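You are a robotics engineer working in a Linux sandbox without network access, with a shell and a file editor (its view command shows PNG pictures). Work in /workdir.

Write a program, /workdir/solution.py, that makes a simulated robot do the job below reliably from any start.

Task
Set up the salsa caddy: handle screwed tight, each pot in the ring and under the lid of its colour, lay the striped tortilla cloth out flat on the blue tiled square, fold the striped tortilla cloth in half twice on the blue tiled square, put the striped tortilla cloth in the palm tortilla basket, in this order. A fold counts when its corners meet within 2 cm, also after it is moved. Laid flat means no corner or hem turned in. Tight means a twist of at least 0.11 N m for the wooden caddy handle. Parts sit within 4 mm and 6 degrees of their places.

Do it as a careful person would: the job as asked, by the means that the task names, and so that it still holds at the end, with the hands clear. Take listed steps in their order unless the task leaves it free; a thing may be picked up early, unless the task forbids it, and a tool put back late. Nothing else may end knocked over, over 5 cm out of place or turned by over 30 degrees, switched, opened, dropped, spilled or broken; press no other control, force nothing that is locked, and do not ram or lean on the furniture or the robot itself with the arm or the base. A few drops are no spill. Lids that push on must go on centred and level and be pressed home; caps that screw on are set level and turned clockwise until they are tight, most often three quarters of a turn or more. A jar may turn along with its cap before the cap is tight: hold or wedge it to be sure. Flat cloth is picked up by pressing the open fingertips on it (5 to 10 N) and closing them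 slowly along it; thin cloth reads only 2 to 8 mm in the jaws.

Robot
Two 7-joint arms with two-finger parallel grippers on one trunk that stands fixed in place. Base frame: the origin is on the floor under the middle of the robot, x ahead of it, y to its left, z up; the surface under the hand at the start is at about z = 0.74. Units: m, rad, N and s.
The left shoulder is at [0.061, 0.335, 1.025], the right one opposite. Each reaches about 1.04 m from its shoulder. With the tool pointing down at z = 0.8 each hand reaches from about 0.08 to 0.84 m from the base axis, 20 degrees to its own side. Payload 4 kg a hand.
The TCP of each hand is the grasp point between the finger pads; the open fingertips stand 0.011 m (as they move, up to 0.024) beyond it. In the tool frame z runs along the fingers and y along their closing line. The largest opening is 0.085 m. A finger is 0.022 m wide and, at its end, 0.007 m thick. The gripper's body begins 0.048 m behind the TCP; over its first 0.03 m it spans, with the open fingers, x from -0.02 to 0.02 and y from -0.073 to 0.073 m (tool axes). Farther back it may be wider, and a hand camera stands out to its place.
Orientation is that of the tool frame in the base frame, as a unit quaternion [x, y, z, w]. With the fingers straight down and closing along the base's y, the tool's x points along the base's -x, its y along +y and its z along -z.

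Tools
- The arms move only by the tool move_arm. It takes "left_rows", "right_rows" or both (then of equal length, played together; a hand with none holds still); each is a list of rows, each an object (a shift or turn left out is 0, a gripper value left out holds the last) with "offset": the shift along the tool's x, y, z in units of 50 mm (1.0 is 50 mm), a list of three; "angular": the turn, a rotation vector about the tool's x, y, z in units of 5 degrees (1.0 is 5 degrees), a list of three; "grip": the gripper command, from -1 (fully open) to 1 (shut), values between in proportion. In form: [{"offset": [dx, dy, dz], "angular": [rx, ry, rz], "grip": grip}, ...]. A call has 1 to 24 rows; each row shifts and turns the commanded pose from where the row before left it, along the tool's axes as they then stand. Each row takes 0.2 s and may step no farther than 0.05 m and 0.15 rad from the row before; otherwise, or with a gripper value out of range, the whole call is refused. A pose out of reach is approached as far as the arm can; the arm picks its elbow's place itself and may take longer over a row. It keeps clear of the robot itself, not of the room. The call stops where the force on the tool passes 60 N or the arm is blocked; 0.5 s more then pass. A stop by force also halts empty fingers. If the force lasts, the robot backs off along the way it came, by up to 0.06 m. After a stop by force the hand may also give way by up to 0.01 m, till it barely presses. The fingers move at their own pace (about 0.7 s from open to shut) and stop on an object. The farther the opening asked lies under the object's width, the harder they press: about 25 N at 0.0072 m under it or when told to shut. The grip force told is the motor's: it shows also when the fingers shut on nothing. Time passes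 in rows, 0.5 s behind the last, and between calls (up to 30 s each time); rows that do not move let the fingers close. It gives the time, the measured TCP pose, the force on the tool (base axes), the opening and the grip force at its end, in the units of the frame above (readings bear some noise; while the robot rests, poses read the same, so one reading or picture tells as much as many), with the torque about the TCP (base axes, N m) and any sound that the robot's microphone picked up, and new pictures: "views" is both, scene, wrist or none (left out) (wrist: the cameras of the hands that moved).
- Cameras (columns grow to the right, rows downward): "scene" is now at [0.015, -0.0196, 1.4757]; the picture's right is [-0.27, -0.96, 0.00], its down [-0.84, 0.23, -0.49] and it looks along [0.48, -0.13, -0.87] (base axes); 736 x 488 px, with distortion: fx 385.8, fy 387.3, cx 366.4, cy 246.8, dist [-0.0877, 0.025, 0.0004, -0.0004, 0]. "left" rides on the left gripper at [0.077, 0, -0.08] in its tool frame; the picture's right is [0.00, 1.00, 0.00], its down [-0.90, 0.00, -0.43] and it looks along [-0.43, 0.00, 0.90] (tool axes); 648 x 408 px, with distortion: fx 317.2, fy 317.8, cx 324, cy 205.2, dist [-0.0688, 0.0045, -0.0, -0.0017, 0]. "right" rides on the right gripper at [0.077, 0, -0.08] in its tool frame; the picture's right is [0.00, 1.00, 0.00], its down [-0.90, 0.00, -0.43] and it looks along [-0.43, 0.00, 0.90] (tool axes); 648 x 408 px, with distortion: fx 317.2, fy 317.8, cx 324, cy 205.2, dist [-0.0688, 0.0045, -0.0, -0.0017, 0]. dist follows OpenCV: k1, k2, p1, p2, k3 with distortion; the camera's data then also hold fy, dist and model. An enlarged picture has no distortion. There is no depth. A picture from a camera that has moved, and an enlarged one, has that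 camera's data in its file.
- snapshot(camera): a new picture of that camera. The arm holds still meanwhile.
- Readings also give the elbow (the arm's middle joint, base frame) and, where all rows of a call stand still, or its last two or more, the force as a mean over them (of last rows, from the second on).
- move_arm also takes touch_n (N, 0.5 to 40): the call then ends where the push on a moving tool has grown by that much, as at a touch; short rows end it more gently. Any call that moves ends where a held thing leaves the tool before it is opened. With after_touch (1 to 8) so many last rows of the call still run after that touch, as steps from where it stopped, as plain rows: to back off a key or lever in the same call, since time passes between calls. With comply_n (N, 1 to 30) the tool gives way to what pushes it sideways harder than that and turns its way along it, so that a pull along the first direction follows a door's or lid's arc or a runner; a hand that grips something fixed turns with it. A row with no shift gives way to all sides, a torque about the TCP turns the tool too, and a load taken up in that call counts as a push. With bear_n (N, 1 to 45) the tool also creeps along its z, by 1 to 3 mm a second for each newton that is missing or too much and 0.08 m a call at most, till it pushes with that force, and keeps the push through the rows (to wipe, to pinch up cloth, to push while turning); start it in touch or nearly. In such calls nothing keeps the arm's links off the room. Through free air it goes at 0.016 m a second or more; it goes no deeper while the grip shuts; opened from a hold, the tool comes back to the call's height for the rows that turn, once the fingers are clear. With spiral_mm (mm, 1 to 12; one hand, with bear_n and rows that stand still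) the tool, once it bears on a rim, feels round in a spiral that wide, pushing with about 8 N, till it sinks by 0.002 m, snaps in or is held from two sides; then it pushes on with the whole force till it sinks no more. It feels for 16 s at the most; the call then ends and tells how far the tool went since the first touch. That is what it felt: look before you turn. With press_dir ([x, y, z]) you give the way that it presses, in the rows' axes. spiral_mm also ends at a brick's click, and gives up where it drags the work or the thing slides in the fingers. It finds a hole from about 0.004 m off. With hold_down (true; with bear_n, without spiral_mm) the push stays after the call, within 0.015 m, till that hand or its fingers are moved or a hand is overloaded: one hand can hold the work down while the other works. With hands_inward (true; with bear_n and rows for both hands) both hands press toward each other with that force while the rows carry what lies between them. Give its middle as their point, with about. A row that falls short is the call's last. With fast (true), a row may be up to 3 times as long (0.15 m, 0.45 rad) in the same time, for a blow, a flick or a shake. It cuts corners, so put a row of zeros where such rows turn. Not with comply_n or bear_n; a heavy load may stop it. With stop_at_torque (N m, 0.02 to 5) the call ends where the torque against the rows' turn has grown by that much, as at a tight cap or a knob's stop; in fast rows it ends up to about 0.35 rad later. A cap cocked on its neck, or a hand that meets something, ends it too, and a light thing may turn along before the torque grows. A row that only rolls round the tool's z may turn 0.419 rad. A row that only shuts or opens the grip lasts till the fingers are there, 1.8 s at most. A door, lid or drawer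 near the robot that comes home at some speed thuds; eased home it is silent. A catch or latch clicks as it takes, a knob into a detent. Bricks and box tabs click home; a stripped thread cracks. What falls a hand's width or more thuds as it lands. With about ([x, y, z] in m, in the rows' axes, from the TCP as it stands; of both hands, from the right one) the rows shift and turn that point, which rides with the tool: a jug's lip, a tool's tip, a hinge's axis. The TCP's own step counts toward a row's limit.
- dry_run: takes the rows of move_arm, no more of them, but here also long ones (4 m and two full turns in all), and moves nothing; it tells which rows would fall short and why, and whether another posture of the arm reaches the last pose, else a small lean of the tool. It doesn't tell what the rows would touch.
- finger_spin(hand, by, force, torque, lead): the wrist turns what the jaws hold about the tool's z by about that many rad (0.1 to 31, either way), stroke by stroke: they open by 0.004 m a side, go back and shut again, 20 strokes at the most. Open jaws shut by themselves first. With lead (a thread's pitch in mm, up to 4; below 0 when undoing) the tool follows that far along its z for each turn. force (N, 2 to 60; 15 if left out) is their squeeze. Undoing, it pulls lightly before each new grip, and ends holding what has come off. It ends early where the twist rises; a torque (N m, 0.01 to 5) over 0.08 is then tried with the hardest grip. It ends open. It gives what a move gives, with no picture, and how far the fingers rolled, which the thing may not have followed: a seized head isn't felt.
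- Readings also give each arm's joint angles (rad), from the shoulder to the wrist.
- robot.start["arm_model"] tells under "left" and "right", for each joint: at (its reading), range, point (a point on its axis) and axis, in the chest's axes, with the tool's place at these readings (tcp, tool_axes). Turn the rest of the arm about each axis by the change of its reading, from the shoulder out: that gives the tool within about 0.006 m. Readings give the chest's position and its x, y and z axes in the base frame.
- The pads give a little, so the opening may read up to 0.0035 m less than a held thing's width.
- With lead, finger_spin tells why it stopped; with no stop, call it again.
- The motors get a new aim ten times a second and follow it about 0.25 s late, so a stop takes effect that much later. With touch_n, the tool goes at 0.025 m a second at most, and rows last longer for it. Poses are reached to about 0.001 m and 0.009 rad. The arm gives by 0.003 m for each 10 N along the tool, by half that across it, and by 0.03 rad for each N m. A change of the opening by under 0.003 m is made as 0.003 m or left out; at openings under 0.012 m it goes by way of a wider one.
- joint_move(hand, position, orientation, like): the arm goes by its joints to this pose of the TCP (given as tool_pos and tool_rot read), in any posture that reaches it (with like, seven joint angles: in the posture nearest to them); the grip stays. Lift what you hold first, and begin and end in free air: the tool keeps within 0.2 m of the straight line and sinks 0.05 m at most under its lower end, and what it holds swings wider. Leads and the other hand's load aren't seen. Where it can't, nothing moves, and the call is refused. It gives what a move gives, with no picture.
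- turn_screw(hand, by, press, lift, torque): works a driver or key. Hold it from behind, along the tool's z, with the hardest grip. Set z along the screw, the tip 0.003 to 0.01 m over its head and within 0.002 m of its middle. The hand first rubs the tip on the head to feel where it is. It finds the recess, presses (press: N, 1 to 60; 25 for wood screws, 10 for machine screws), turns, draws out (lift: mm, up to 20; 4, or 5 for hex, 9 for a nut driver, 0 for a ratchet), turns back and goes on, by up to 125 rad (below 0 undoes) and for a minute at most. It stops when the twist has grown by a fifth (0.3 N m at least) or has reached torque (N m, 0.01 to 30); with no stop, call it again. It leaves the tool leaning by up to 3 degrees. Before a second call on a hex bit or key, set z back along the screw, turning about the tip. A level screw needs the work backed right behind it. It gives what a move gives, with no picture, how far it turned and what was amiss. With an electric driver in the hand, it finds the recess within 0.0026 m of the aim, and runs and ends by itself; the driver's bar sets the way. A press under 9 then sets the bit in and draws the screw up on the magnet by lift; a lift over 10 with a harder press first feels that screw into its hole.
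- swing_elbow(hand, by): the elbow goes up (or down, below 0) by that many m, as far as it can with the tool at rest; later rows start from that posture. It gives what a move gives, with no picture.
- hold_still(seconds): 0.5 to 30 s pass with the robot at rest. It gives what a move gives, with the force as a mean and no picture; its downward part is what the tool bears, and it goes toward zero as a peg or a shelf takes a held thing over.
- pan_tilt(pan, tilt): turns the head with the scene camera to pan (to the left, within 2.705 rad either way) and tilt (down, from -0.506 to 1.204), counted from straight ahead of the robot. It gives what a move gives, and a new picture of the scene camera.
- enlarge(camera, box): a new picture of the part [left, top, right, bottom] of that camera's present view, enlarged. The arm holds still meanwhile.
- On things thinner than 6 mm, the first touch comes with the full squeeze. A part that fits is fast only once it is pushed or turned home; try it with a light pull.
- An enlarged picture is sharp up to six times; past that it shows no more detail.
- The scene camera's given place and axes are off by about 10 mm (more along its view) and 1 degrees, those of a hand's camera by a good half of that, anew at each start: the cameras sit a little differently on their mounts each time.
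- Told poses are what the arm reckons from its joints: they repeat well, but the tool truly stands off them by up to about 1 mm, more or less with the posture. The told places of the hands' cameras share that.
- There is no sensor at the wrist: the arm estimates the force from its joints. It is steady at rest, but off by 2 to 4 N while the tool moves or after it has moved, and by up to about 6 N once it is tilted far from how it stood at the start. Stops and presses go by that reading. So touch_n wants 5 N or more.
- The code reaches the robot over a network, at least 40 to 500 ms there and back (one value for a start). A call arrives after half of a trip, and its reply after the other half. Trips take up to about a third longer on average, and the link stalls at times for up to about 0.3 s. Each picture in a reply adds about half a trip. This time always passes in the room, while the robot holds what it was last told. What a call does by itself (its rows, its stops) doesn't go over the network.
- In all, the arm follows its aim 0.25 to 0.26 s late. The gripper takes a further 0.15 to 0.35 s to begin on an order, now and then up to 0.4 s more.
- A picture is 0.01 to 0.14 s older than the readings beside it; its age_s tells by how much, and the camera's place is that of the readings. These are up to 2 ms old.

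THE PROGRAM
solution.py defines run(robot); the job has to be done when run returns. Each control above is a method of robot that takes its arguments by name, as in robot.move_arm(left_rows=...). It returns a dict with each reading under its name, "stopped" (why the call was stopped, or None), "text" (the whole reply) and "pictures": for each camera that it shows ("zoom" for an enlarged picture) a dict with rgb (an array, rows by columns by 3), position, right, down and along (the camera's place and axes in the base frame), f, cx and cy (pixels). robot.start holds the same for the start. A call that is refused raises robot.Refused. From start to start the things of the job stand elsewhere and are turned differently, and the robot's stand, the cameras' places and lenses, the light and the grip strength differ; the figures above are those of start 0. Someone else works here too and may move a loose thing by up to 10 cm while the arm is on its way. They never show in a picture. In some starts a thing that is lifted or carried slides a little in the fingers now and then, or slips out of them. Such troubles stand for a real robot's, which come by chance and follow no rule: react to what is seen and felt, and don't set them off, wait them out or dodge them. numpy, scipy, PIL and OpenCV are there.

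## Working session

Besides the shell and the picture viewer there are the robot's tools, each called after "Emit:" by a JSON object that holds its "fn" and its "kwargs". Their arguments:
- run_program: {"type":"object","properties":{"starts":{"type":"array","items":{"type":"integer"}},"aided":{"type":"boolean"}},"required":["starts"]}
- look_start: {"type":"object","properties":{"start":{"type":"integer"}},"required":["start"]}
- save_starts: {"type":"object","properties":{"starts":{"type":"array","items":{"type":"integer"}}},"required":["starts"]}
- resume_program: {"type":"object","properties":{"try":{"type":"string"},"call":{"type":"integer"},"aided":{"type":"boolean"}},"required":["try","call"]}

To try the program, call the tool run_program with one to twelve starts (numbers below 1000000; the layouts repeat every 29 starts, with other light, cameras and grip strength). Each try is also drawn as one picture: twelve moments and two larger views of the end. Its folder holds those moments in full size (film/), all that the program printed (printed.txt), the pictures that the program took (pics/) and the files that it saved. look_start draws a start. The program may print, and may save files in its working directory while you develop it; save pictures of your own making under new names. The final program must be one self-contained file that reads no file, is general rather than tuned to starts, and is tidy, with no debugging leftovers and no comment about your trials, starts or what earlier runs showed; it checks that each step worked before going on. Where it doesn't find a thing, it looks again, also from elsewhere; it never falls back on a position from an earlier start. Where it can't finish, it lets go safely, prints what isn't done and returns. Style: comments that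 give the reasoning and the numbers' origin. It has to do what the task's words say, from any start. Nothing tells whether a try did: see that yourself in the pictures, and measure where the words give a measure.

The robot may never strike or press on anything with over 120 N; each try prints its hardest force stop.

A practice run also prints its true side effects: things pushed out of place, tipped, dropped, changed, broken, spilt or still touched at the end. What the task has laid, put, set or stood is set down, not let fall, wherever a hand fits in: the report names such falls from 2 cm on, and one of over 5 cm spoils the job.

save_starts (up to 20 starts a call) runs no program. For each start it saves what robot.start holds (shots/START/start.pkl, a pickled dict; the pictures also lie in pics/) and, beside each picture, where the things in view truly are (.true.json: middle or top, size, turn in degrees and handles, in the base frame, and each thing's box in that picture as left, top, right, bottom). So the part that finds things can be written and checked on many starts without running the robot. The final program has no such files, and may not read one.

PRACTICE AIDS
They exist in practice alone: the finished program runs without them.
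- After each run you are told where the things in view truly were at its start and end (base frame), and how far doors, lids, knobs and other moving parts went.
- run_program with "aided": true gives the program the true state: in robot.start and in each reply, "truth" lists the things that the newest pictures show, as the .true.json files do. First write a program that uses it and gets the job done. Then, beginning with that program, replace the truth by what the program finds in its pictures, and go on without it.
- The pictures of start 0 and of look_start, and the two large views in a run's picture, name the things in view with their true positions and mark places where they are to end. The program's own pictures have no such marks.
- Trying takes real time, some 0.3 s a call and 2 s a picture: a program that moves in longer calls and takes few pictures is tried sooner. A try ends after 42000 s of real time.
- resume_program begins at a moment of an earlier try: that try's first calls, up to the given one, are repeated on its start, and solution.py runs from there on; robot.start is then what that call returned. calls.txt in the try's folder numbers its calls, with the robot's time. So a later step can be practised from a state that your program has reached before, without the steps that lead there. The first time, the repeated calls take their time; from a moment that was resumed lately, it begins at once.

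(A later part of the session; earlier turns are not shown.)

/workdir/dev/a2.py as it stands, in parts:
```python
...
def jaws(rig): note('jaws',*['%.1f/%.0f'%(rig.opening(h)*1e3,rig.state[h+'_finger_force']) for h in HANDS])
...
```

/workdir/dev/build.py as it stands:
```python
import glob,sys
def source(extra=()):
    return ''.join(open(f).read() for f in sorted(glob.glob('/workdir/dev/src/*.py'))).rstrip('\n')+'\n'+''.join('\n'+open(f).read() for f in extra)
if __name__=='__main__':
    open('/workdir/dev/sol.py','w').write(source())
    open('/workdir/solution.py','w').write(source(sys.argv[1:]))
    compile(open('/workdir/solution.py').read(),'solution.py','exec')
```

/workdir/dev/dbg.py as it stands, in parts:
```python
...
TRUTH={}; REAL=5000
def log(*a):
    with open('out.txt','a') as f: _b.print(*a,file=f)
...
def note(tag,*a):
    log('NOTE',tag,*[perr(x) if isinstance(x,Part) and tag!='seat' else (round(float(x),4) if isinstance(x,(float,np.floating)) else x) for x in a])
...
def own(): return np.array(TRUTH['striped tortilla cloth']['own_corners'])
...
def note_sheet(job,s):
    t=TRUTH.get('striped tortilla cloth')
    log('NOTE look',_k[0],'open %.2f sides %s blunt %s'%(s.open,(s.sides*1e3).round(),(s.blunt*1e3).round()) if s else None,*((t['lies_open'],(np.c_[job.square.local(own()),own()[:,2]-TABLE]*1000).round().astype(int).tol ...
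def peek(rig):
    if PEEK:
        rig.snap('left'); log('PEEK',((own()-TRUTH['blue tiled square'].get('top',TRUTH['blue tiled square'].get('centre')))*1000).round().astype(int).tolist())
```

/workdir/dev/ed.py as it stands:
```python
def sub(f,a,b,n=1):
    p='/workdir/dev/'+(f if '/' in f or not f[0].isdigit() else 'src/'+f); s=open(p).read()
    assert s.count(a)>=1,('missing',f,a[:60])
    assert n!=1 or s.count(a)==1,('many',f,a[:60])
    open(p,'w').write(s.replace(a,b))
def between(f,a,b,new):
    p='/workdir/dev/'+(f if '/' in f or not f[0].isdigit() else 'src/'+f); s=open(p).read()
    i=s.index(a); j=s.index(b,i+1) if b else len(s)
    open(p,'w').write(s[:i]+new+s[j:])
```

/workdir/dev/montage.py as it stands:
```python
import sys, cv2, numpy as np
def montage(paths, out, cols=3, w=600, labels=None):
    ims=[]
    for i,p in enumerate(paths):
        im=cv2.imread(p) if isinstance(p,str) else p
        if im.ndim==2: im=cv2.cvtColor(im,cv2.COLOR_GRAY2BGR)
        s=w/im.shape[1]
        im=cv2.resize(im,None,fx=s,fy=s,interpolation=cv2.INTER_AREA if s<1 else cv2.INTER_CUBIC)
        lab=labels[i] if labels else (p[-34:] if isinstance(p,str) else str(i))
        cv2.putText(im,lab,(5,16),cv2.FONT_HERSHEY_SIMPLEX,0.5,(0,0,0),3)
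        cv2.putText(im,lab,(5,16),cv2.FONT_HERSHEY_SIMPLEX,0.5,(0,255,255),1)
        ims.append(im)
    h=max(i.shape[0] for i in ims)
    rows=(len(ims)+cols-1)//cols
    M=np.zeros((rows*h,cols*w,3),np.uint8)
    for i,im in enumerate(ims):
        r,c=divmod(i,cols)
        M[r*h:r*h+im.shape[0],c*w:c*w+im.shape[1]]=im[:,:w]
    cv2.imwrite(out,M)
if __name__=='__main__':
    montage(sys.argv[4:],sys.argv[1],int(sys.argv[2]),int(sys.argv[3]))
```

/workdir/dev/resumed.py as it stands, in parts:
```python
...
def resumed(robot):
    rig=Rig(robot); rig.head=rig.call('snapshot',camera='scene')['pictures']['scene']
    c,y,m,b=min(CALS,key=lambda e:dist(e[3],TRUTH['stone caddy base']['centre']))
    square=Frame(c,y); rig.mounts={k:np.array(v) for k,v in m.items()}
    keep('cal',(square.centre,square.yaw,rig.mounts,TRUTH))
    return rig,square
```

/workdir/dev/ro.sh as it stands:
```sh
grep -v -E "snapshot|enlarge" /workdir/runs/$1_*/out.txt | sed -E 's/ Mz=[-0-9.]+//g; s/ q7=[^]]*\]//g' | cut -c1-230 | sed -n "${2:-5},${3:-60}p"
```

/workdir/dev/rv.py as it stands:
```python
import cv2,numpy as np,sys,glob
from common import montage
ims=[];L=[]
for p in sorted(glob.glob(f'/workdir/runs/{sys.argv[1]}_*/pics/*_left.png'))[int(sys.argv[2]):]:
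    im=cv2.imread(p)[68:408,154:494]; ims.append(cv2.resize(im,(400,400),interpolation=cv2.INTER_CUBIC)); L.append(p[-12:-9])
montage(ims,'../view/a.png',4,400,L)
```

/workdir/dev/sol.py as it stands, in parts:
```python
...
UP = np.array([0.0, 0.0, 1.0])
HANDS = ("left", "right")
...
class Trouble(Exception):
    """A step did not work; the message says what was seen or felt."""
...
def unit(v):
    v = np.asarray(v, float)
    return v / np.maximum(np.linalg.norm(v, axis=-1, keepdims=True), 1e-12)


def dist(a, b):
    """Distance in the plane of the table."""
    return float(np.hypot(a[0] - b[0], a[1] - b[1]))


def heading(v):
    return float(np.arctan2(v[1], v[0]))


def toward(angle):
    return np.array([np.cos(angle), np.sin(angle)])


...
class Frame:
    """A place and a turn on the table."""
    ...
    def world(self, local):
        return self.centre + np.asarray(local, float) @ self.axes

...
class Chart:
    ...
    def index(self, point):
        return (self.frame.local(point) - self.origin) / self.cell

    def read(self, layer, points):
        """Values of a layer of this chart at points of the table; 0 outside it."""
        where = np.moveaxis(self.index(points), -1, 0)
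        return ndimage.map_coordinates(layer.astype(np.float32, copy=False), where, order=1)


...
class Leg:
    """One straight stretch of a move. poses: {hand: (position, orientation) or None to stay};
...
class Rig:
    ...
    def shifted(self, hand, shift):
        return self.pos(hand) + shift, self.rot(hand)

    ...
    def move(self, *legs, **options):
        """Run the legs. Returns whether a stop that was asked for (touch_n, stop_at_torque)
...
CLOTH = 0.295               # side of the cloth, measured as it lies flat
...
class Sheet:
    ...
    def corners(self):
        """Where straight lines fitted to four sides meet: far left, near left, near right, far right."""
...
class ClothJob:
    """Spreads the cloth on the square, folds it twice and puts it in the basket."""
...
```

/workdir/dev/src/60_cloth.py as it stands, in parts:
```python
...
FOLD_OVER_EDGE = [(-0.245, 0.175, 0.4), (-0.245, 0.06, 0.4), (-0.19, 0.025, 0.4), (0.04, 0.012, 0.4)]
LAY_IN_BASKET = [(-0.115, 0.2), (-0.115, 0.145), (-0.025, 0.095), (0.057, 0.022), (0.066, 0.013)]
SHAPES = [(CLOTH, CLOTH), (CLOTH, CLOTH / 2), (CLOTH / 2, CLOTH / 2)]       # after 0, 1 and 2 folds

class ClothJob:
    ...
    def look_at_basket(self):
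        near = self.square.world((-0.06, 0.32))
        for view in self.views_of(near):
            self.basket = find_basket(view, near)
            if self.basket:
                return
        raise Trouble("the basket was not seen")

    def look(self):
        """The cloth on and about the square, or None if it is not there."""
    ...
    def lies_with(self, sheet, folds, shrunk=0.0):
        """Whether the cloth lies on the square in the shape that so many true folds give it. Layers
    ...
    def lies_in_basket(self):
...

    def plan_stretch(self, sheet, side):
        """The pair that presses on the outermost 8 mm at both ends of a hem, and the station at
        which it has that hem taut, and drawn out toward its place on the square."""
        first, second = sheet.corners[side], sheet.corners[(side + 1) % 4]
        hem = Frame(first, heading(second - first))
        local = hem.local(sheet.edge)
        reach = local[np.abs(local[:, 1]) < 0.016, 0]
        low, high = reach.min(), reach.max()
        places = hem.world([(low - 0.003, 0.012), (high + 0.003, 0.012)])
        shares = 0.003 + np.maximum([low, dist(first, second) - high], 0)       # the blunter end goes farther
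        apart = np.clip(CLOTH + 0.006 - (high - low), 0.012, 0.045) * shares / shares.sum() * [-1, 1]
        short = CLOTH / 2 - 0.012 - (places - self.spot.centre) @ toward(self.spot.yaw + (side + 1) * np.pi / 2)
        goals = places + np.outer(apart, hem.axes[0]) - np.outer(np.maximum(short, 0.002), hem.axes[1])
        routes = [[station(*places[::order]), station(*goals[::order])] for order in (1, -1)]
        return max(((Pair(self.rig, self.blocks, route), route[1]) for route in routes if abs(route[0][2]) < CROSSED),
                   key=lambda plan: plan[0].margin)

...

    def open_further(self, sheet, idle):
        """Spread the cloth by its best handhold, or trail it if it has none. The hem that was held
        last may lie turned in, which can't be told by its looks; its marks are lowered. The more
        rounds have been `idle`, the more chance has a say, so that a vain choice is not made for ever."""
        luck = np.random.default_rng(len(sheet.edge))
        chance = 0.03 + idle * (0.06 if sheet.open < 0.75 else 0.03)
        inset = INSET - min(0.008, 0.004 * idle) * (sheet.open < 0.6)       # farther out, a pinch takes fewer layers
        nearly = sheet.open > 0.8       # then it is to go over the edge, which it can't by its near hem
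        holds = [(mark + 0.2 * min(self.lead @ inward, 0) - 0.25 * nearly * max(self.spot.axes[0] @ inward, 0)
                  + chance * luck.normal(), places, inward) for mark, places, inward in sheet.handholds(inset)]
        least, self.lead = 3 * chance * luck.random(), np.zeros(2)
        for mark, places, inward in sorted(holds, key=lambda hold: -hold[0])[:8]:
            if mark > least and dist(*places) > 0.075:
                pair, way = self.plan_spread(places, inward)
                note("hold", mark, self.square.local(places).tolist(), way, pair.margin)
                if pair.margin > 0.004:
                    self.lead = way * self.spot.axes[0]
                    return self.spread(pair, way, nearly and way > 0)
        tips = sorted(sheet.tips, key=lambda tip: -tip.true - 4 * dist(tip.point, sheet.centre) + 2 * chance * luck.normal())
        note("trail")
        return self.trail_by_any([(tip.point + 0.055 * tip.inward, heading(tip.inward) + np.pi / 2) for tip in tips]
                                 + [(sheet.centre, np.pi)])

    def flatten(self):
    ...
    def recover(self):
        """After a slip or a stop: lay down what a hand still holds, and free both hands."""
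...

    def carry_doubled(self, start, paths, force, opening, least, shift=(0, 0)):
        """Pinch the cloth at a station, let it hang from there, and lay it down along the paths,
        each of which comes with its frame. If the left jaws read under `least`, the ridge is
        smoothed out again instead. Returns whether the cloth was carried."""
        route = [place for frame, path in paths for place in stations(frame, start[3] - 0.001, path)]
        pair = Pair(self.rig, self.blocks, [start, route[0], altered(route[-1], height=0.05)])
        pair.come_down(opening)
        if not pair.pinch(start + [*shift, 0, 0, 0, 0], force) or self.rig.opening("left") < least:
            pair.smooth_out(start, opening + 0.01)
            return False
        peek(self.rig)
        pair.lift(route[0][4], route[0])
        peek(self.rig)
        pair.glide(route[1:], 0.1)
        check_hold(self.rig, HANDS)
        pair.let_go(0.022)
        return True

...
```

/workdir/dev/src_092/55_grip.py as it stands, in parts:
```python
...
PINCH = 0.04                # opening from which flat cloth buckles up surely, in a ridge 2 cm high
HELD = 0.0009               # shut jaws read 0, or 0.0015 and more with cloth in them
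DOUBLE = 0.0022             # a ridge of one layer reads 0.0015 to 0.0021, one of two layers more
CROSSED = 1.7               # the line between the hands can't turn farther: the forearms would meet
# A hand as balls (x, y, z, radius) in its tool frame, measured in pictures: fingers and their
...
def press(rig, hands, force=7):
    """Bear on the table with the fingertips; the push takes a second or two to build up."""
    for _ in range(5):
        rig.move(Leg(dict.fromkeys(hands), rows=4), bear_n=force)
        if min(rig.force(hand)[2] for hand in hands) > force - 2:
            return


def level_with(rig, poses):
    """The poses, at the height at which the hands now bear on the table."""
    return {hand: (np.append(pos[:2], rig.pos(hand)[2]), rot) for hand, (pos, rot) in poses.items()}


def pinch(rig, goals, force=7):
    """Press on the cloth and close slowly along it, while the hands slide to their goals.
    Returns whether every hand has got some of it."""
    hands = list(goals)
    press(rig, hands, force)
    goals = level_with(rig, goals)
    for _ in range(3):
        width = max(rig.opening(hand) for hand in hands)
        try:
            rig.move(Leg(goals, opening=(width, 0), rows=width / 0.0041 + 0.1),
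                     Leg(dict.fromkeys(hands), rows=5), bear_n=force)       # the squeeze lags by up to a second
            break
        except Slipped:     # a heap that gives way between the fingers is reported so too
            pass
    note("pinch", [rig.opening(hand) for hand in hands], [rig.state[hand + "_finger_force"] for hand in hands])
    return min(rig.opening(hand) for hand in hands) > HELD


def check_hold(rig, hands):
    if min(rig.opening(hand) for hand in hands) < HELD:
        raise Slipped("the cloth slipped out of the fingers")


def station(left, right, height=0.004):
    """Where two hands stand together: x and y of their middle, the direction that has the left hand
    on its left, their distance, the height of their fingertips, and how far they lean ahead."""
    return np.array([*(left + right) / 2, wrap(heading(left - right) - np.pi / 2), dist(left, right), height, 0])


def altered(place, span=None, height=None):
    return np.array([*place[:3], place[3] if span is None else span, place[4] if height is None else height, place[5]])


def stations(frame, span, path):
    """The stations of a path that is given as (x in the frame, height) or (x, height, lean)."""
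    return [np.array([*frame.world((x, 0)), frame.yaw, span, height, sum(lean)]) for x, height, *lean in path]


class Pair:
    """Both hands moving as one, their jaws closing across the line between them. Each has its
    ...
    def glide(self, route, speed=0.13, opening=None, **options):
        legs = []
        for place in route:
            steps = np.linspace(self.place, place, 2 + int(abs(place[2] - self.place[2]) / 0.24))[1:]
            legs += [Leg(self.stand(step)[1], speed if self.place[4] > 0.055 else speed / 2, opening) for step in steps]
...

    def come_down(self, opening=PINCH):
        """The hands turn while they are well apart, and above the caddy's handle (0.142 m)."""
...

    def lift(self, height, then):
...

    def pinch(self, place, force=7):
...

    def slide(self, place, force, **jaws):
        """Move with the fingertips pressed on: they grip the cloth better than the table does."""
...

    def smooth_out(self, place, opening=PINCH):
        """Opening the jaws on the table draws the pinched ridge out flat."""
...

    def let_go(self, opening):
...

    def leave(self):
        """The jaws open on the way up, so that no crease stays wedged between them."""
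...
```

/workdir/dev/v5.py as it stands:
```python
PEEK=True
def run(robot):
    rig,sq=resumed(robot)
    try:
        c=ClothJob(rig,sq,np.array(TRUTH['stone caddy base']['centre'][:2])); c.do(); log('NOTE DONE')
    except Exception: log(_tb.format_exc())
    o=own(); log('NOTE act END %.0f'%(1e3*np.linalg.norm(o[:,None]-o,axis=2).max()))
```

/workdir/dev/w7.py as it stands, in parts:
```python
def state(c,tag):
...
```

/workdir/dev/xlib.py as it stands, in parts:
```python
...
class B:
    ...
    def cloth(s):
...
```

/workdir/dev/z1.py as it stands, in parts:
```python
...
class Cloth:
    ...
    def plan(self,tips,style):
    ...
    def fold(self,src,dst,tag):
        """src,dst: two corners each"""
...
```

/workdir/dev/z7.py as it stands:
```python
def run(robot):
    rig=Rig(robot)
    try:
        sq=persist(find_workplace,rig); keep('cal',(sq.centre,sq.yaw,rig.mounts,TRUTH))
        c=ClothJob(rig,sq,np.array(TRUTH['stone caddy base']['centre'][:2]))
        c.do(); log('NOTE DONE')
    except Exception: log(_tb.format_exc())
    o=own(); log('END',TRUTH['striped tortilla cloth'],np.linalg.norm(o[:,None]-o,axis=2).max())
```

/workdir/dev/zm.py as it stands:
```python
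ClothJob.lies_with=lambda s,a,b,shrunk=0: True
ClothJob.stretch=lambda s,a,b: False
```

```bash
cd /workdir/dev; cp -r src src_099; cat ed.py; python3 - <<'E'
p='src/55_grip.py'; s=open(p).read()
a=s.index('def pinch(rig'); b=s.index('def check_hold')
s=s[:a]+'''def pinch(rig, goals, force=7):
    """Press on the cloth and close slowly along it, while the hands slide to their goals. For the
    last 0.012 m the press is eased, or the cloth would climb up outside the fingers. The jaws shut
    in two steps, since they squeeze less the wider they stand when they first meet the ridge.
    Returns whether every hand has got some cloth."""
    hands = list(goals)
    press(rig, hands, force)
    goals = level_with(rig, goals)
    for _ in range(3):
        with contextlib.suppress(Slipped):      # a heap that gives way between the fingers is reported so too
            width = min(rig.opening(hand) for hand in hands)
            if width > 0.016:
                rig.move(Leg(goals, opening=(width, 0.012), rows=(width - 0.012) / 0.0042), bear_n=force)
            rig.move(*(Leg({hand: rig.shifted(hand, rise * UP) for hand in hands}, opening=opening, rows=rows)
                       for rise, opening, rows in ((0.0025, None, 1), (0.0035, 0.005, 3), (0.005, 0, 4))))
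            break
    note("pinch", [rig.opening(hand) for hand in hands], [rig.state[hand + "_finger_force"] for hand in hands])
    return min(rig.opening(hand) for hand in hands) > HELD


'''+s[b:]
s=s.replace('''DOUBLE = 0.0022             # a ridge of one layer reads 0.0015 to 0.0021, one of two layers more
''','')
open(p,'w').write(s)

p='src/60_cloth.py'; s=open(p).read()
a=s.index('    def plan_stretch('); b=s.index('    def open_further')
s=s[:a]+'''    def hem_pull(self, sheet, side):
        """How much a hem needs a pull, the places for it, on the outermost 8 mm of both its ends,
        and where these must go to have it taut, and drawn out toward its place on the square."""
        ends = [side, (side + 1) % 4]
        first, second = sheet.corners[ends]
        hem, outward = Frame(first, heading(second - first)), toward(self.spot.yaw + (side + 1) * np.pi / 2)
        local = hem.local(sheet.edge)
        reach = local[np.abs(local[:, 1]) < 0.016, 0]
        low, high = reach.min(), reach.max()
        places = hem.world([(low - 0.003, 0.012), (high + 0.003, 0.012)])
        shares = 0.003 + np.maximum([low, dist(first, second) - high], 0)       # the blunter end goes farther
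        apart = np.clip(CLOTH + 0.006 - (high - low), 0.012, 0.045) * shares / shares.sum() * [-1, 1]
        short = CLOTH / 2 - 0.012 - (places - self.spot.centre) @ outward
        beyond = np.max((self.spot.centre - sheet.ends) @ outward) - CLOTH / 2
        return (max(CLOTH - dist(*sheet.ends[ends]), beyond - 0.006), places,
                places + np.outer(apart, hem.axes[0]) - np.outer(np.maximum(short, 0.002), hem.axes[1]))

    @staticmethod
    def diagonal_pull(sheet, corner):
        """The same for a diagonal. Were one short, the first fold's halves would miss each other lengthwise."""
        ends = sheet.ends[[corner, corner + 2]]
        lack, outward = np.sqrt(2) * CLOTH - dist(*ends), unit(ends - ends[::-1])
        return min(lack, 0.0141), ends - 0.005 * outward, ends + (min(lack, 0.03) / 2 - 0.005) * outward

    def stretch(self, sheet, done):
        """Stretch the shortest hem that is not yet `done`, or else a diagonal. That pulls out pleats, and the
        kinks that pinches leave near corners, which no hanging undoes. Returns whether there was need."""
        pulls = [self.hem_pull(sheet, side) for side in range(4)] + [self.diagonal_pull(sheet, corner) for corner in range(2)]
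        for number, (need, places, goals) in sorted(enumerate(pulls), key=lambda entry: -entry[1][0]):
            if need > 0.014 and number not in done:     # a smooth line measures up to 0.012 short
                done.add(number)
                routes = [[station(*places[::order]), station(*goals[::order])] for order in (1, -1)]
                pair, end = max(((Pair(self.rig, self.blocks, route), route[1]) for route in routes
                                 if abs(route[0][2]) < CROSSED), key=lambda plan: plan[0].margin)
                note("act", "S%d:%d%s" % (number, need * 1000, "" if pair.margin > 0.002 else "x"))
                if pair.margin > 0.002:
                    pair.come_down(0.005)
                    pair.slide(end, 9)
                    pair.leave()
                    return True
        return False

'''+s[b:]
a=s.index('    def carry_doubled('); 
s=s[:a]+'''    def carry_doubled(self, start, paths, opening, shift=(0, 0)):
        """Pinch the cloth at a station, let it hang from there, and lay it down along the paths,
        each of which comes with its frame. Returns whether both pinches got it."""
        route = [place for frame, path in paths for place in stations(frame, start[3] - 0.001, path)]
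        pair = Pair(self.rig, self.blocks, [start, route[0], altered(route[-1], height=0.05)])
        pair.come_down(opening)
        if not pair.pinch(start + [*shift, 0, 0, 0, 0], 8):
            pair.smooth_out(start, opening + 0.01)
            return False
        peek(self.rig)
        pair.lift(route[0][4], route[0])
        peek(self.rig)
        pair.glide(route[1:], 0.1)
        check_hold(self.rig, HANDS)
        pair.let_go(0.022)
        return True

    def fold_first(self, sheet, opening):
        """A pinch holds the cloth doubled, so a hem that is carried over comes down turned in.
        Instead the cloth is pinched on the line of the fold: its halves then hang side by side,
        and are laid down together."""
        left, right = sheet.corners[[0, 1]].mean(axis=0), sheet.corners[[2, 3]].mean(axis=0)
        start = station(left + 0.026 * unit(right - left), right + 0.026 * unit(left - right))
        # They take a bend to the right about their inner end, which brings the next fold across the robot.
        pivot, yaw = self.square.world((-0.125, -0.1)), self.square.yaw
        bend = [Frame(pivot + 0.14 * toward(yaw + np.pi / 2 - turn), yaw - turn) for turn in np.linspace(0, 1.2, 7)]
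        paths = [(Frame(self.square.world((0, 0.04)), yaw), FOLD_OVER_EDGE[:2]),
                 *((frame, [(0, 0.04, 0.2)]) for frame in bend), (bend[-1], [(0.035, 0.012, 0.1)])]
        return self.carry_doubled(start, paths, opening)

    def fold_second(self, sheet, opening):
        """The left side is the open one. The farther apart the hands are, the less the layers turn
        on each other if that pinch takes more of one than of the other."""
        left, right = sheet.corners[[0, 1]].mean(axis=0), sheet.corners[[2, 3]].mean(axis=0)
        start = station(left + 0.016 * unit(right - left), right + 0.016 * unit(left - right))
        return self.carry_doubled(start, [(self.spot, FOLD_OVER_EDGE)], opening + 0.004)

    def put_away(self, sheet, opening):
        """Take the packet by its last fold. The inner fingers stay in place while the outer ones
        push the fold up against them, so that the layers don't slide on each other."""
        self.look_at_basket()
        left, _, _, right = sheet.corners
        across = unit(left - right)
        start = station(left - 0.022 * across, right + 0.018 * across)
        start[:2] -= (opening / 2 - 0.017) * toward(start[2])
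        return self.carry_doubled(start, [(self.basket.frame, LAY_IN_BASKET)], opening,
                                  (0.006 - opening / 2) * toward(start[2]))

    def do(self):
        """The three steps. A missed pinch leaves the cloth as it was, and is tried again with wider jaws."""
        try:
            sheet = self.flatten()
            for folds, step in enumerate((self.fold_first, self.fold_second, self.put_away)):
                for wider in (0, 0.005, 0.01):
                    if not self.lies_with(sheet, folds, shrunk=wider):
                        raise Trouble(f"the cloth does not lie true after {folds} folds")
                    carried = step(sheet, PINCH + wider)
                    note("act", "F%d%s" % (folds + 1, "" if carried else "x"))
                    sheet = self.look()
                    note_sheet(self, sheet)
                    if carried:
                        break
            if not self.lies_in_basket():
                raise Trouble("the cloth is not seen folded in the basket")
        except Trouble:
            self.recover()
            raise

'''
open(p,'w').write(s)
E
python3 build.py dbg.py z7.py zm.py && python3 t_mock.py 073_start130 '[5,6,6,6,7]' | tail -8; python3 build.py dbg.py z7.py && python3 t_mock.py 073_start130 '[5,5,5,6]' | head -20;  python3 build.py dbg.py resumed.py v5.py
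```

```text
def sub(f,a,b,n=1):
    p='/workdir/dev/'+(f if '/' in f or not f[0].isdigit() else 'src/'+f); s=open(p).read()
    assert s.count(a)>=1,('missing',f,a[:60])
    assert n!=1 or s.count(a)==1,('many',f,a[:60])
    open(p,'w').write(s.replace(a,b))
def between(f,a,b,new):
    p='/workdir/dev/'+(f if '/' in f or not f[0].isdigit() else 'src/'+f); s=open(p).read()
    i=s.index(a); j=s.index(b,i+1) if b else len(s)
    open(p,'w').write(s[:i]+new+s[j:])
NOTE look 4 open 0.49 sides [295. 146. 299. 139.] blunt [ 4.  5.  5. 10.] 0.48 [[155, 80, 1], [145, 74, 1], [-145, 83, 1], [-140, 88, 1]]
Traceback (most recent call last):
  File "<string>", line 1881, in run
  File "<string>", line 1760, in do
Trouble: the cloth is not seen folded in the basket

END {'name': 'striped tortilla cloth', 'centre': [0.417, 0.043, 0.743], 'corners': [[0.275, 0.118, 0.741], [0.268, -0.027, 0.754], [0.553, -0.025, 0.742], [0.57, 0.111, 0.741]], 'top_z': 0.764, 'own_c

1.3005752563476562
NOTE board [(array([-0.0699, -0.2812]), array([0.0541, 0.0802]))] 0.0399
NOTE look 1 open 0.97 sides [290. 292. 288. 289.] blunt [1. 4. 5. 4.] 0.98 [[143, 164, 1], [143, -127, 1], [-144, -138, 6], [-149, 159, 1]]
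NOTE act S5:14x
NOTE pair [0.4111 0.0445 0.0032 0.2383 0.004  0.    ] (3.141592653589793, 3.141592653589793) 0.0144
NOTE pinch [0.002, 0.002] [0, 0]
NOTE lifted [0.002, 0.002]
NOTE act F1
NOTE look 2 open 0.97 sides [290. 292. 288. 289.] blunt [1. 4. 5. 4.] 0.98 [[143, 164, 1], [143, -127, 1], [-144, -138, 6], [-149, 159, 1]]
Traceback (most recent call last):
  File "<string>", line 1881, in run
  File "<string>", line 1752, in do
Trouble: the cloth does not lie true after 1 folds

END {'name': 'striped tortilla cloth', 'centre': [0.412, 0.044, 0.741], 'corners': [[0.266, 0.189, 0.741], [0.271, -0.108, 0.746], [0.558, -0.096, 0.741], [0.558, 0.195, 0.741]], 'top_z': 0.748, 'own_
```

```bash
cd /workdir/dev; python3 - <<'E'
from ed import *
between('60_cloth.py','    def hem_pull(','    def open_further','''    def pulls(self, sheet):
        """For each hem and diagonal: its number, how much it needs a pull, the places to press on,
        and where these must go to have it taut."""
        for side in range(4):
            ends = [side, (side + 1) % 4]
            first, second = sheet.corners[ends]
            hem, outward = Frame(first, heading(second - first)), toward(self.spot.yaw + (side + 1) * np.pi / 2)
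            local = hem.local(sheet.edge)
            reach = local[np.abs(local[:, 1]) < 0.016, 0]
            low, high = reach.min(), reach.max()
            places = hem.world([(low - 0.003, 0.012), (high + 0.003, 0.012)])       # on its outermost 8 mm
            shares = 0.003 + np.maximum([low, dist(first, second) - high], 0)       # the blunter end goes farther
            apart = np.clip(CLOTH + 0.006 - (high - low), 0.012, 0.045) * shares / shares.sum() * [-1, 1]
            # A hem is also drawn out toward its place, the more urgently if the opposite one lies beyond its own.
            short = CLOTH / 2 - 0.012 - (places - self.spot.centre) @ outward
            beyond = np.max((self.spot.centre - sheet.ends) @ outward) - CLOTH / 2
            yield (side, max(CLOTH - dist(*sheet.ends[ends]), beyond - 0.006), places,
                   places + np.outer(apart, hem.axes[0]) - np.outer(np.maximum(short, 0.002), hem.axes[1]))
        # With a short diagonal, the first fold's halves would miss each other lengthwise. Diagonals come last.
        for corner, inset in itertools.product((0, 1), (0.005, 0.025)):
            ends = sheet.ends[[corner, corner + 2]]
            lack, outward = np.sqrt(2) * CLOTH - dist(*ends), unit(ends - ends[::-1])
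            yield 4 + corner, min(lack, SLACK), ends - inset * outward, ends + (min(lack, 0.03) / 2 - inset) * outward

    def stretch(self, sheet, done):
        """Make the most needed pull that is not yet `done`. That takes out pleats, and the kinks that
        pinches leave near corners, which no hanging undoes. Returns whether there was one to make."""
        for line, need, places, goals in sorted(self.pulls(sheet), key=lambda pull: -pull[1]):
            if need >= SLACK and line not in done:
                routes = [[station(*places[::order]), station(*goals[::order])] for order in (1, -1)]
                pair, end = max(((Pair(self.rig, self.blocks, route), route[1]) for route in routes
                                 if abs(route[0][2]) < CROSSED), key=lambda plan: plan[0].margin)
                note("act", "S%d:%d%s" % (line, need * 1000, "" if pair.margin > 0.002 else "x"))
                if pair.margin > 0.002:
                    done.add(line)
                    pair.come_down(0.005)
                    pair.slide(end, 9)
                    pair.leave()
                    return True
        return False

''')
sub('60_cloth.py','SHAPES = [','SLACK = 0.014               # a line of the cloth that is seen so much too short has a kink; a smooth one lacks up to 0.012\nSHAPES = [')
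E
python3 build.py dbg.py z7.py && python3 t_mock.py 073_start130 '[5,5,5,6]' | head -8;  python3 build.py dbg.py resumed.py v5.py
```

```text
1.656836986541748
NOTE board [(array([-0.0699, -0.2812]), array([0.0541, 0.0802]))] 0.0399
NOTE look 1 open 0.97 sides [290. 292. 288. 289.] blunt [1. 4. 5. 4.] 0.98 [[143, 164, 1], [143, -127, 1], [-144, -138, 6], [-149, 159, 1]]
NOTE act S5:14x
NOTE act S5:14
NOTE pair [0.4105 0.0455 0.7945 0.349  0.004  0.    ] (3.141592653589793, 0) 0.0136
NOTE look 2 open 0.97 sides [290. 292. 288. 289.] blunt [1. 4. 5. 4.] 0.98 [[143, 164, 1], [143, -127, 1], [-144, -138, 6], [-149, 159, 1]]
NOTE pair [0.4111 0.0445 0.0032 0.2383 0.004  0.    ] (3.141592653589793, 3.141592653589793) 0.0144
```

Emit:
{"fn": "resume_program", "kwargs": {"try": "073_start130", "call": 96, "aided": true}}

```text
start 130: the program ran to its end; ended at 353 s after 67 calls; force stops 0; side effects: none; picture: runs/100_start130/film.png
truly, at the start (base frame, m): stone caddy base middle [0.559, -0.22, 0.756], turned -84.0 degrees; red salsa pot middle [0.363, -0.186, 0.769], turned 141.0 degrees; red pot lid middle [0.283, -0.288, 0.763], turned -88.0 degrees; green salsa pot middle [0.275, -0.47, 0.769], turned 65.0 degrees; green pot lid middle [0.285, -0.366, 0.763], turned -88.0 degrees; white cream pot middle [0.365, -0.363, 0.769], turned -88.0 degrees; white pot lid middle [0.28, -0.21, 0.763], turned -88.0 degrees; wooden caddy handle middle [0.357, -0.442, 0.81], turned -88.0 degrees; striped tortilla cloth middle [0.605, 0.383, 0.756], its own corners [[0.729, 0.35, 0.766], [0.675, 0.429, 0.743], [0.564, 0.349, 0.747], [0.629, 0.351, 0.747]], 24% lying open; blue tiled square top [0.415, 0.03, 0.74], turned 90.0 degrees; tortilla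 basket top [0.34, 0.361, 0.745], turned -88.0 degrees; palm tortilla basket middle [0.34, 0.361, 0.76], turned -88.0 degrees; caddy leaflet middle [0.821, -0.075, 0.873], turned -90.0 degrees; purple prep board middle [0.324, -0.322, 0.744], turned -88.0 degrees
truly, at the end (base frame, m): stone caddy base middle [0.559, -0.22, 0.756], turned -84.0 degrees; red salsa pot middle [0.363, -0.186, 0.769], turned 141.0 degrees; red pot lid middle [0.283, -0.288, 0.763], turned -88.0 degrees; green salsa pot middle [0.275, -0.47, 0.769], turned 65.0 degrees; green pot lid middle [0.285, -0.366, 0.763], turned -88.0 degrees; white cream pot middle [0.365, -0.363, 0.769], turned -88.0 degrees; white pot lid middle [0.28, -0.21, 0.763], turned -88.0 degrees; wooden caddy handle middle [0.357, -0.442, 0.81], turned -88.0 degrees; striped tortilla cloth middle [0.386, 0.028, 0.746], its own corners [[0.276, 0.019, 0.741], [0.294, 0.009, 0.76], [0.323, 0.107, 0.747], [0.331, 0.116, 0.741]], 28% lying open; blue tiled square top [0.415, 0.03, 0.74], turned 90.0 degrees; tortilla basket top [0.34, 0.361, 0.745], turned -88.0 degrees; palm tortilla basket middle [0.34, 0.361, 0.76], turned -88.0 degrees; purple prep board middle [0.324, -0.322, 0.744], turned -88.0 degrees
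```

```bash
cd /workdir/dev; sh ro.sh 100 1 200 | grep -E "NOTE|PEEK|bear_n|l\[8\]|Tr" | cut -c1-200; python3 rv.py 100 0
```

```text
NOTE board [(array([-0.0798, -0.3556]), array([0.0643, 0.1477]))] 0.0399
NOTE basket 0.217 [0.3384 0.3584] 0.0349
NOTE look 1 open 0.98 sides [290. 291. 288. 289.] blunt [1. 3. 5. 4.] 0.98 [[143, 164, 1], [143, -127, 1], [-144, -138, 6], [-149, 159, 1]]
NOTE act S5:14x
NOTE act S5:14
NOTE pair [0.4104 0.046  0.7928 0.3498 0.004  0.    ] (3.141592653589793, 0) 0.0141
  #8 move_arm t=229.7 real=22 {'bear_n': 9} l[4] p=[0.2874, 0.1669, 0.7649] F=[-0.6, 0.6, 7.7] o=0.0044 g=0.1 r[4] p=[0.5332, -0.0734, 0.7655] F=[-2.6, -0.3, 10.5] o=0.0054 g=0.4  
  #9 move_arm t=231.1 real=27 {'bear_n': 9} l[4] p=[0.2874, 0.1669, 0.7649] F=[0.1, -0.1, 10.0] o=0.0044 g=0.0 r[4] p=[0.5331, -0.0735, 0.7656] F=[-1.3, -0.2, 8.2] o=0.0054 g=0.0  
  #10 move_arm t=233.1 real=37 {'bear_n': 9} l[7] p=[0.2815, 0.1735, 0.7652] F=[0.8, -0.6, 7.6] o=0.0044 g=0.0 r[7] p=[0.537, -0.0758, 0.7669] F=[-1.4, 1.5, 8.2] o=0.0054 g=0.0  
  #12 move_arm t=236.5 real=43  l[8] p=[0.2794, 0.1738, 0.9242] F=[0.1, 0.9, -0.8] o=0.0405 g=0.2 r[8] p=[0.5421, -0.0828, 0.924] F=[-1.1, -0.4, -2.2] o=0.0405 g=0.1  
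NOTE basket 0.2181 [0.3384 0.3584] 0.0349
NOTE look 2 open 0.97 sides [289. 287. 290. 293.] blunt [1. 3. 2. 5.] 0.98 [[145, 160, 1], [148, -134, 1], [-141, -134, 6], [-148, 160, 1]]
NOTE act S4:14
NOTE pair [ 0.4151  0.045  -0.7773  0.3901  0.004   0.    ] (3.141592653589793, 3.141592653589793) 0.0144
  #19 move_arm t=248.8 real=63 {'bear_n': 9} l[4] p=[0.5521, 0.1819, 0.7645] F=[-2.3, -2.3, 8.3] o=0.0048 g=0.0 r[4] p=[0.2776, -0.0957, 0.7651] F=[-1.4, -1.8, 11.0] o=0.0048 g=0.0  
  #20 move_arm t=250.2 real=69 {'bear_n': 9} l[4] p=[0.5521, 0.1819, 0.7645] F=[-2.3, -2.6, 9.3] o=0.0048 g=0.1 r[4] p=[0.2776, -0.0957, 0.7652] F=[-0.3, -1.2, 6.9] o=0.0048 g=0.2  
  #21 move_arm t=251.4 real=73 {'bear_n': 9} l[2] p=[0.5589, 0.1884, 0.7646] F=[-0.2, -1.5, 8.1] o=0.0048 g=0.1 r[2] p=[0.2735, -0.0983, 0.7651] F=[3.8, 1.5, 9.9] o=0.0048 g=0.1  
  #23 move_arm t=254.8 real=79  l[8] p=[0.5588, 0.1906, 0.9245] F=[-1.5, -1.2, 0.5] o=0.0394 g=0.1 r[8] p=[0.2727, -0.0991, 0.9236] F=[1.7, -1.0, 0.6] o=0.0401 g=0.0  
NOTE basket 0.2188 [0.3384 0.3584] 0.0349
NOTE look 3 open 0.98 sides [292. 288. 289. 294.] blunt [2. 2. 1. 5.] 0.98 [[151, 167, 1], [150, -127, 1], [-141, -134, 5], [-145, 160, 1]]
NOTE pair [0.4177 0.0469 0.0071 0.2391 0.004  0.    ] (3.141592653589793, 3.141592653589793) 0.0144
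  #29 move_arm t=268.4 real=98 {'bear_n': 8} l[4] p=[0.4167, 0.167, 0.7631] F=[-1.0, -0.1, 7.2] o=0.0401 g=1.4 r[4] p=[0.4191, -0.0728, 0.7632] F=[-0.2, -1.7, 8.2] o=0.0405 g=0.7  
  #30 move_arm t=269.8 real=104 {'bear_n': 8} l[4] p=[0.4167, 0.167, 0.7631] F=[-1.2, -0.1, 7.6] o=0.0401 g=1.2 r[4] p=[0.4191, -0.0728, 0.7632] F=[-0.2, -1.6, 8.0] o=0.0405 g=1.5  
  #31 move_arm t=273.4 real=123 {'bear_n': 8} l[7] p=[0.4167, 0.166, 0.7648] F=[-0.7, -2.1, 6.0] o=0.0119 g=0.6 r[7] p=[0.4184, -0.0721, 0.7649] F=[-0.5, -0.5, 7.0] o=0.0112 g=0.2  
  #32 move_arm t=277.0 real=143  l[8] p=[0.4164, 0.1667, 0.7659] F=[-0.5, -1.8, -0.5] o=0.0017 g=44.9 r[8] p=[0.4183, -0.0724, 0.7662] F=[0.0, 0.3, -1.6] o=0.0017 g=44.8  
NOTE pinch [0.0017, 0.0017] [44.9, 44.8]
PEEK [[135, 167, 1], [132, -128, 1], [-126, -135, 5], [-127, 162, 1]]
NOTE lifted [0.0017, 0.0017]
PEEK [[-247, 191, 43], [-258, -100, 42], [-270, -108, 45], [-248, 181, 46]]
NOTE act F1
NOTE look 4 open 0.50 sides [297. 146. 289. 147.] blunt [3. 4. 3. 0.] 0.51 [[113, 93, 1], [-164, -12, 1], [-169, -13, 5], [107, 90, 4]]
NOTE pair [0.4112 0.0027 0.3625 0.1141 0.004  0.    ] (0, 0) 0.0144
  #47 move_arm t=315.8 real=332 {'bear_n': 8} l[4] p=[0.3875, 0.0598, 0.7642] F=[-0.2, -0.3, 7.4] o=0.0439 g=1.5 r[4] p=[0.4349, -0.0529, 0.7639] F=[-0.6, -2.3, 7.7] o=0.0439 g=2.0  
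  #48 move_arm t=317.2 real=342 {'bear_n': 8} l[4] p=[0.3876, 0.0598, 0.7642] F=[-0.2, 0.1, 8.1] o=0.0439 g=1.2 r[4] p=[0.4349, -0.0529, 0.7639] F=[-0.7, -2.4, 7.7] o=0.0439 g=1.7  
  #49 move_arm t=319.5 real=357 {'bear_n': 8} l[8] p=[0.3885, 0.0595, 0.7668] F=[-2.4, -0.1, 6.9] o=0.0119 g=1.7 r[8] p=[0.432, -0.053, 0.7663] F=[-1.4, -0.5, 8.3] o=0.0119 g=1.7  
  #50 move_arm t=322.6 real=382  l[8] p=[0.3889, 0.0597, 0.7679] F=[0.1, -0.4, 0.0] o=0.002 g=45.0 r[8] p=[0.4316, -0.0532, 0.7672] F=[0.4, 0.0, -1.3] o=0.0024 g=44.8  
NOTE pinch [0.002, 0.0024] [45.0, 44.8]
PEEK [[118, 72, 1], [-147, -4, 1], [-150, -6, 5], [100, 74, 3]]
NOTE lifted [0.002, 0.0024]
PEEK [[-235, 12, -1], [-252, 18, 9], [-262, 81, 43], [-229, 79, 44]]
NOTE act F2
NOTE look 5 open 0.28 sides [103. 196. 229. 148.] blunt [ 4.  1. 58.  7.] 0.28 [[-139, -11, 1], [-121, -21, 20], [-92, 77, 7], [-84, 86, 1]]
Traceback (most recent call last):
<run_path>.Trouble: the cloth does not lie true after 2 folds
NOTE act END 115
```

View /workdir/view/a.png

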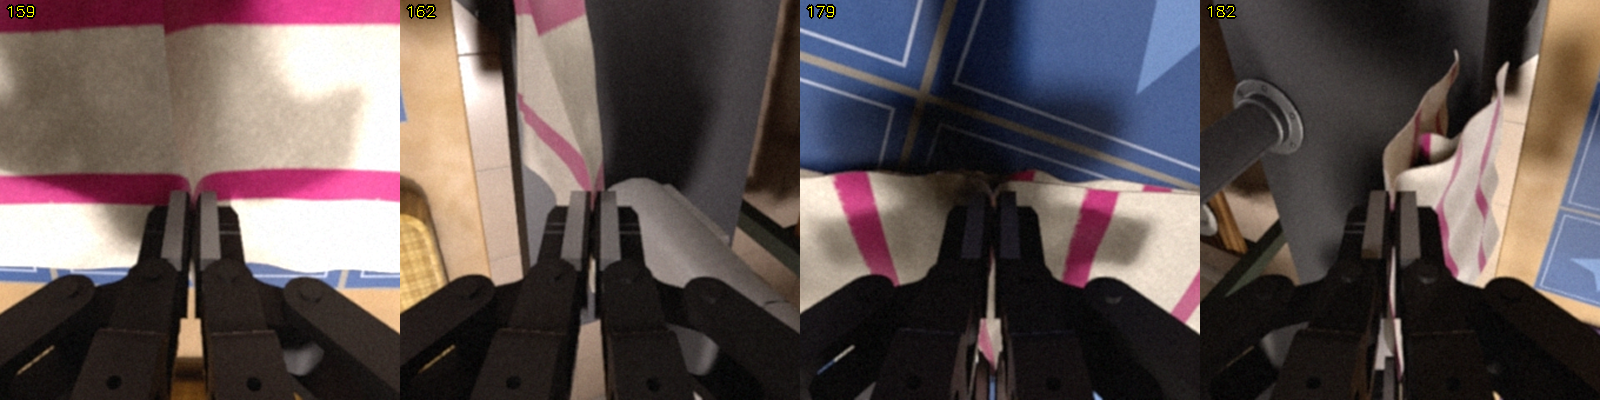

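```bash
cd /workdir/dev; cat > rz.py <<'E'
import cv2,numpy as np,sys,glob
from montage import montage
ims=[];L=[]
for a in sys.argv[1:]:
    r,ks=a.split(':')
    for k in ks.split(','):
        p=glob.glob(f'/workdir/runs/{r}*/pics/{k}_left.png')[0]
        im=cv2.imread(p)[195:275,244:404]; im=(255*(im/255.)**.55).astype(np.uint8)
        ims.append(cv2.resize(im,(800,400),interpolation=cv2.INTER_CUBIC)); cv2.putText(ims[-1],r+':'+k,(5,20),0,.7,(0,255,255),1)
if len(ims)%2: ims.append(ims[0]*0)
cv2.imwrite('../view/a.png',np.vstack([np.hstack(ims[i:i+2]) for i in range(0,len(ims),2)]))
E
python3 rz.py 100:179 097:157 098:162 099:164,169,173
```

```text
(no output)
```

View /workdir/view/a.png

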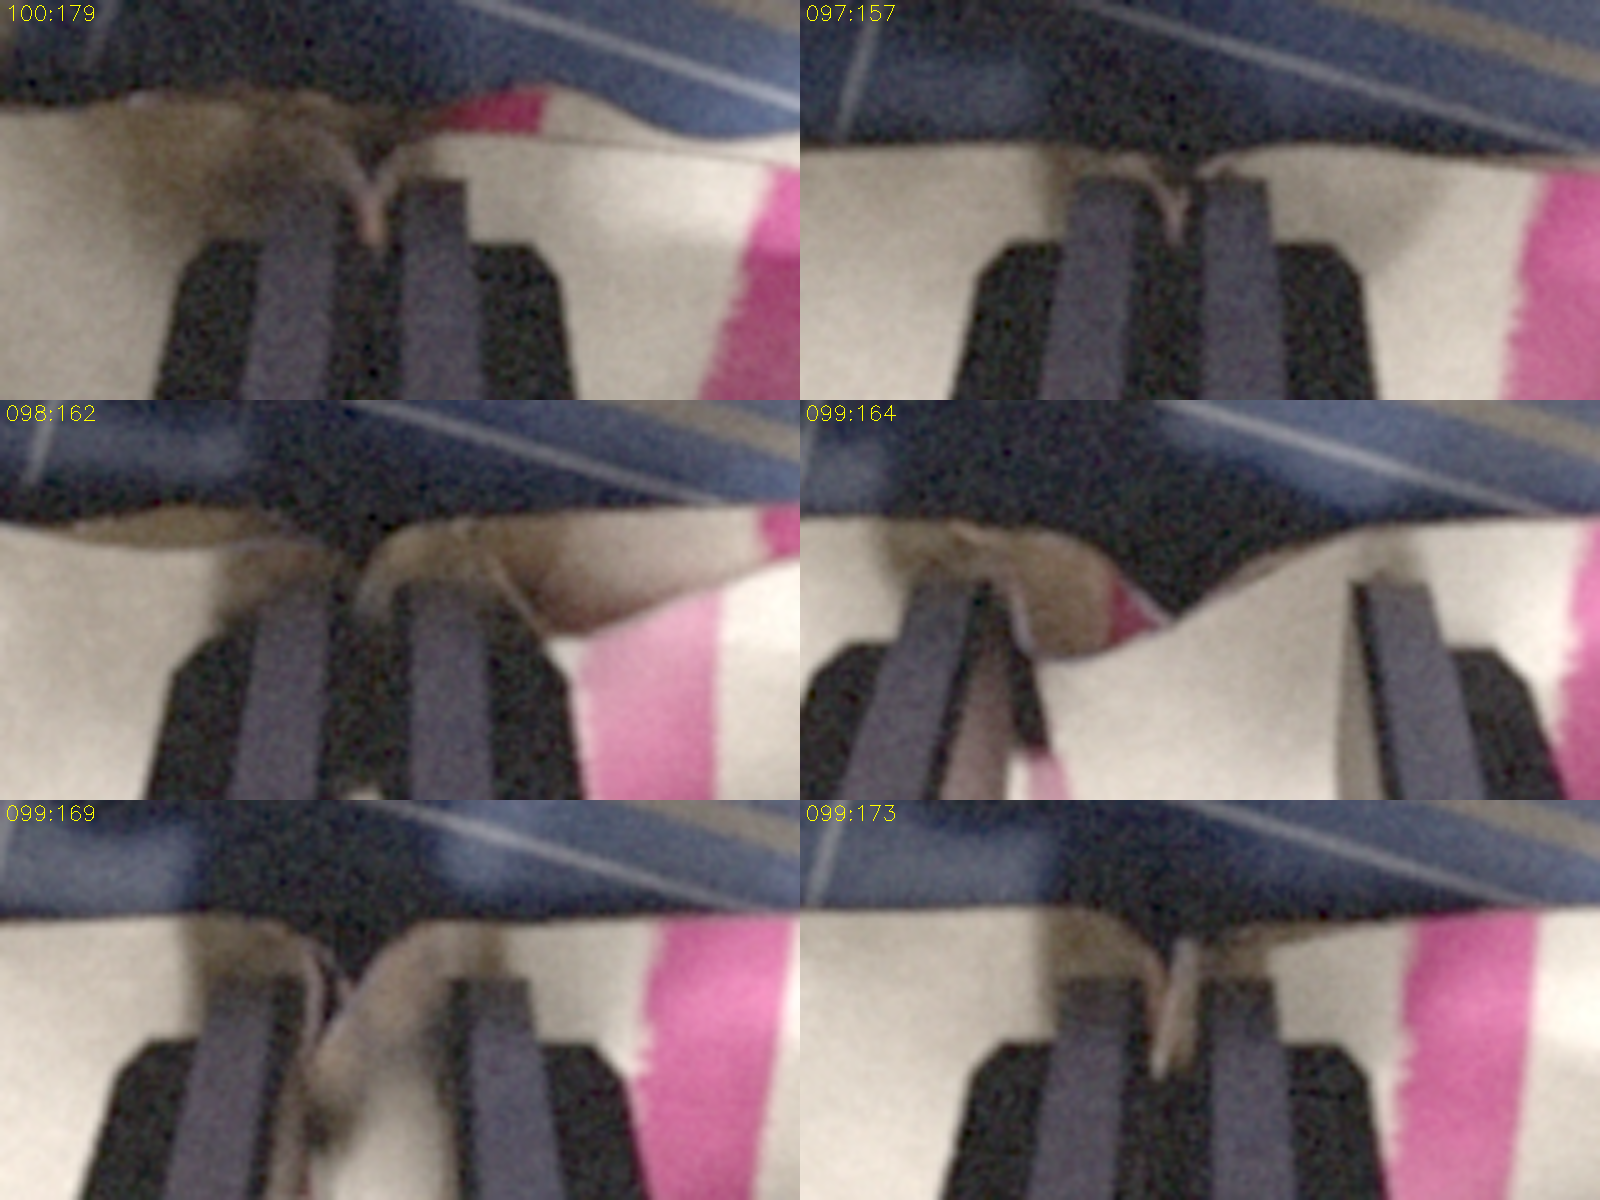

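```bash
cd /workdir/dev; grep -n -B3 "NOTE look 4" /workdir/runs/100_start130/out.txt | cut -c1-80; cat > a3.py <<'E'
PEEK=True
INS,FORCE,OP,RISE=0.018,6,0.072,0.012
STAGES=((72,60),(60,44),(44,28))
def jaws(rig): note('jaws',*['%.1f/%.0f'%(rig.opening(h)*1e3,rig.state[h+'_finger_force']) for h in HANDS])
def run(robot):
    rig,sq=resumed(robot)
    try:
        c=ClothJob(rig,sq,np.array(TRUTH['stone caddy base']['centre'][:2]))
        sheet=c.look(); c.look_at_basket(); note_sheet(c,sheet)
        left,right=sheet.corners[[0,1]].mean(axis=0),sheet.corners[[2,3]].mean(axis=0)
        start=station(left+INS*unit(right-left),right+0.016*unit(left-right))
        route=stations(c.spot,start[3]-0.001,FOLD_OVER_EDGE)
        pair=Pair(rig,c.blocks,[start,route[0],altered(route[-1],height=0.05)])
        pair.come_down(OP)
        press(rig,HANDS,FORCE); peek(rig)
        still=dict.fromkeys(HANDS)
        for a,b in STAGES:
            rig.move(Leg(still,opening=(a/1e3,b/1e3),rows=(a-b)//4),bear_n=FORCE); jaws(rig); peek(rig)
        rig.move(Leg({h:rig.shifted(h,UP*RISE) for h in HANDS},rows=2))
        jaws(rig); peek(rig)
        with contextlib.suppress(Slipped):
            rig.move(*(Leg({h:rig.shifted(h,UP*r) for h in HANDS},opening=o,rows=n) for r,o,n in ((0.001,(0.028,0.005),5),(0.0015,None,2),(0.003,0,4))))
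        jaws(rig); peek(rig)
        pair.lift(route[0][4],route[0]); jaws(rig); peek(rig)
        pair.glide(route[1:],0.1); jaws(rig)
        pair.let_go(0.022); note('act','F2')
        note_sheet(c,c.look())
    except Exception: log(_tb.format_exc())
    o=own(); log('NOTE act END %.0f'%(1e3*np.linalg.norm(o[:,None]-o,axis=2).max()))
E
python3 build.py dbg.py resumed.py a3.py
```

```text
61-NOTE act F1
62-  #44 move_arm t=308.2 real=315  l[22] p=[0.4605, 0.3987, 1.0506] F=[1.0, -0.
63-  #45 enlarge scene
64:NOTE look 4 open 0.50 sides [297. 146. 289. 147.] blunt [3. 4. 3. 0.] 0.51 [[
```

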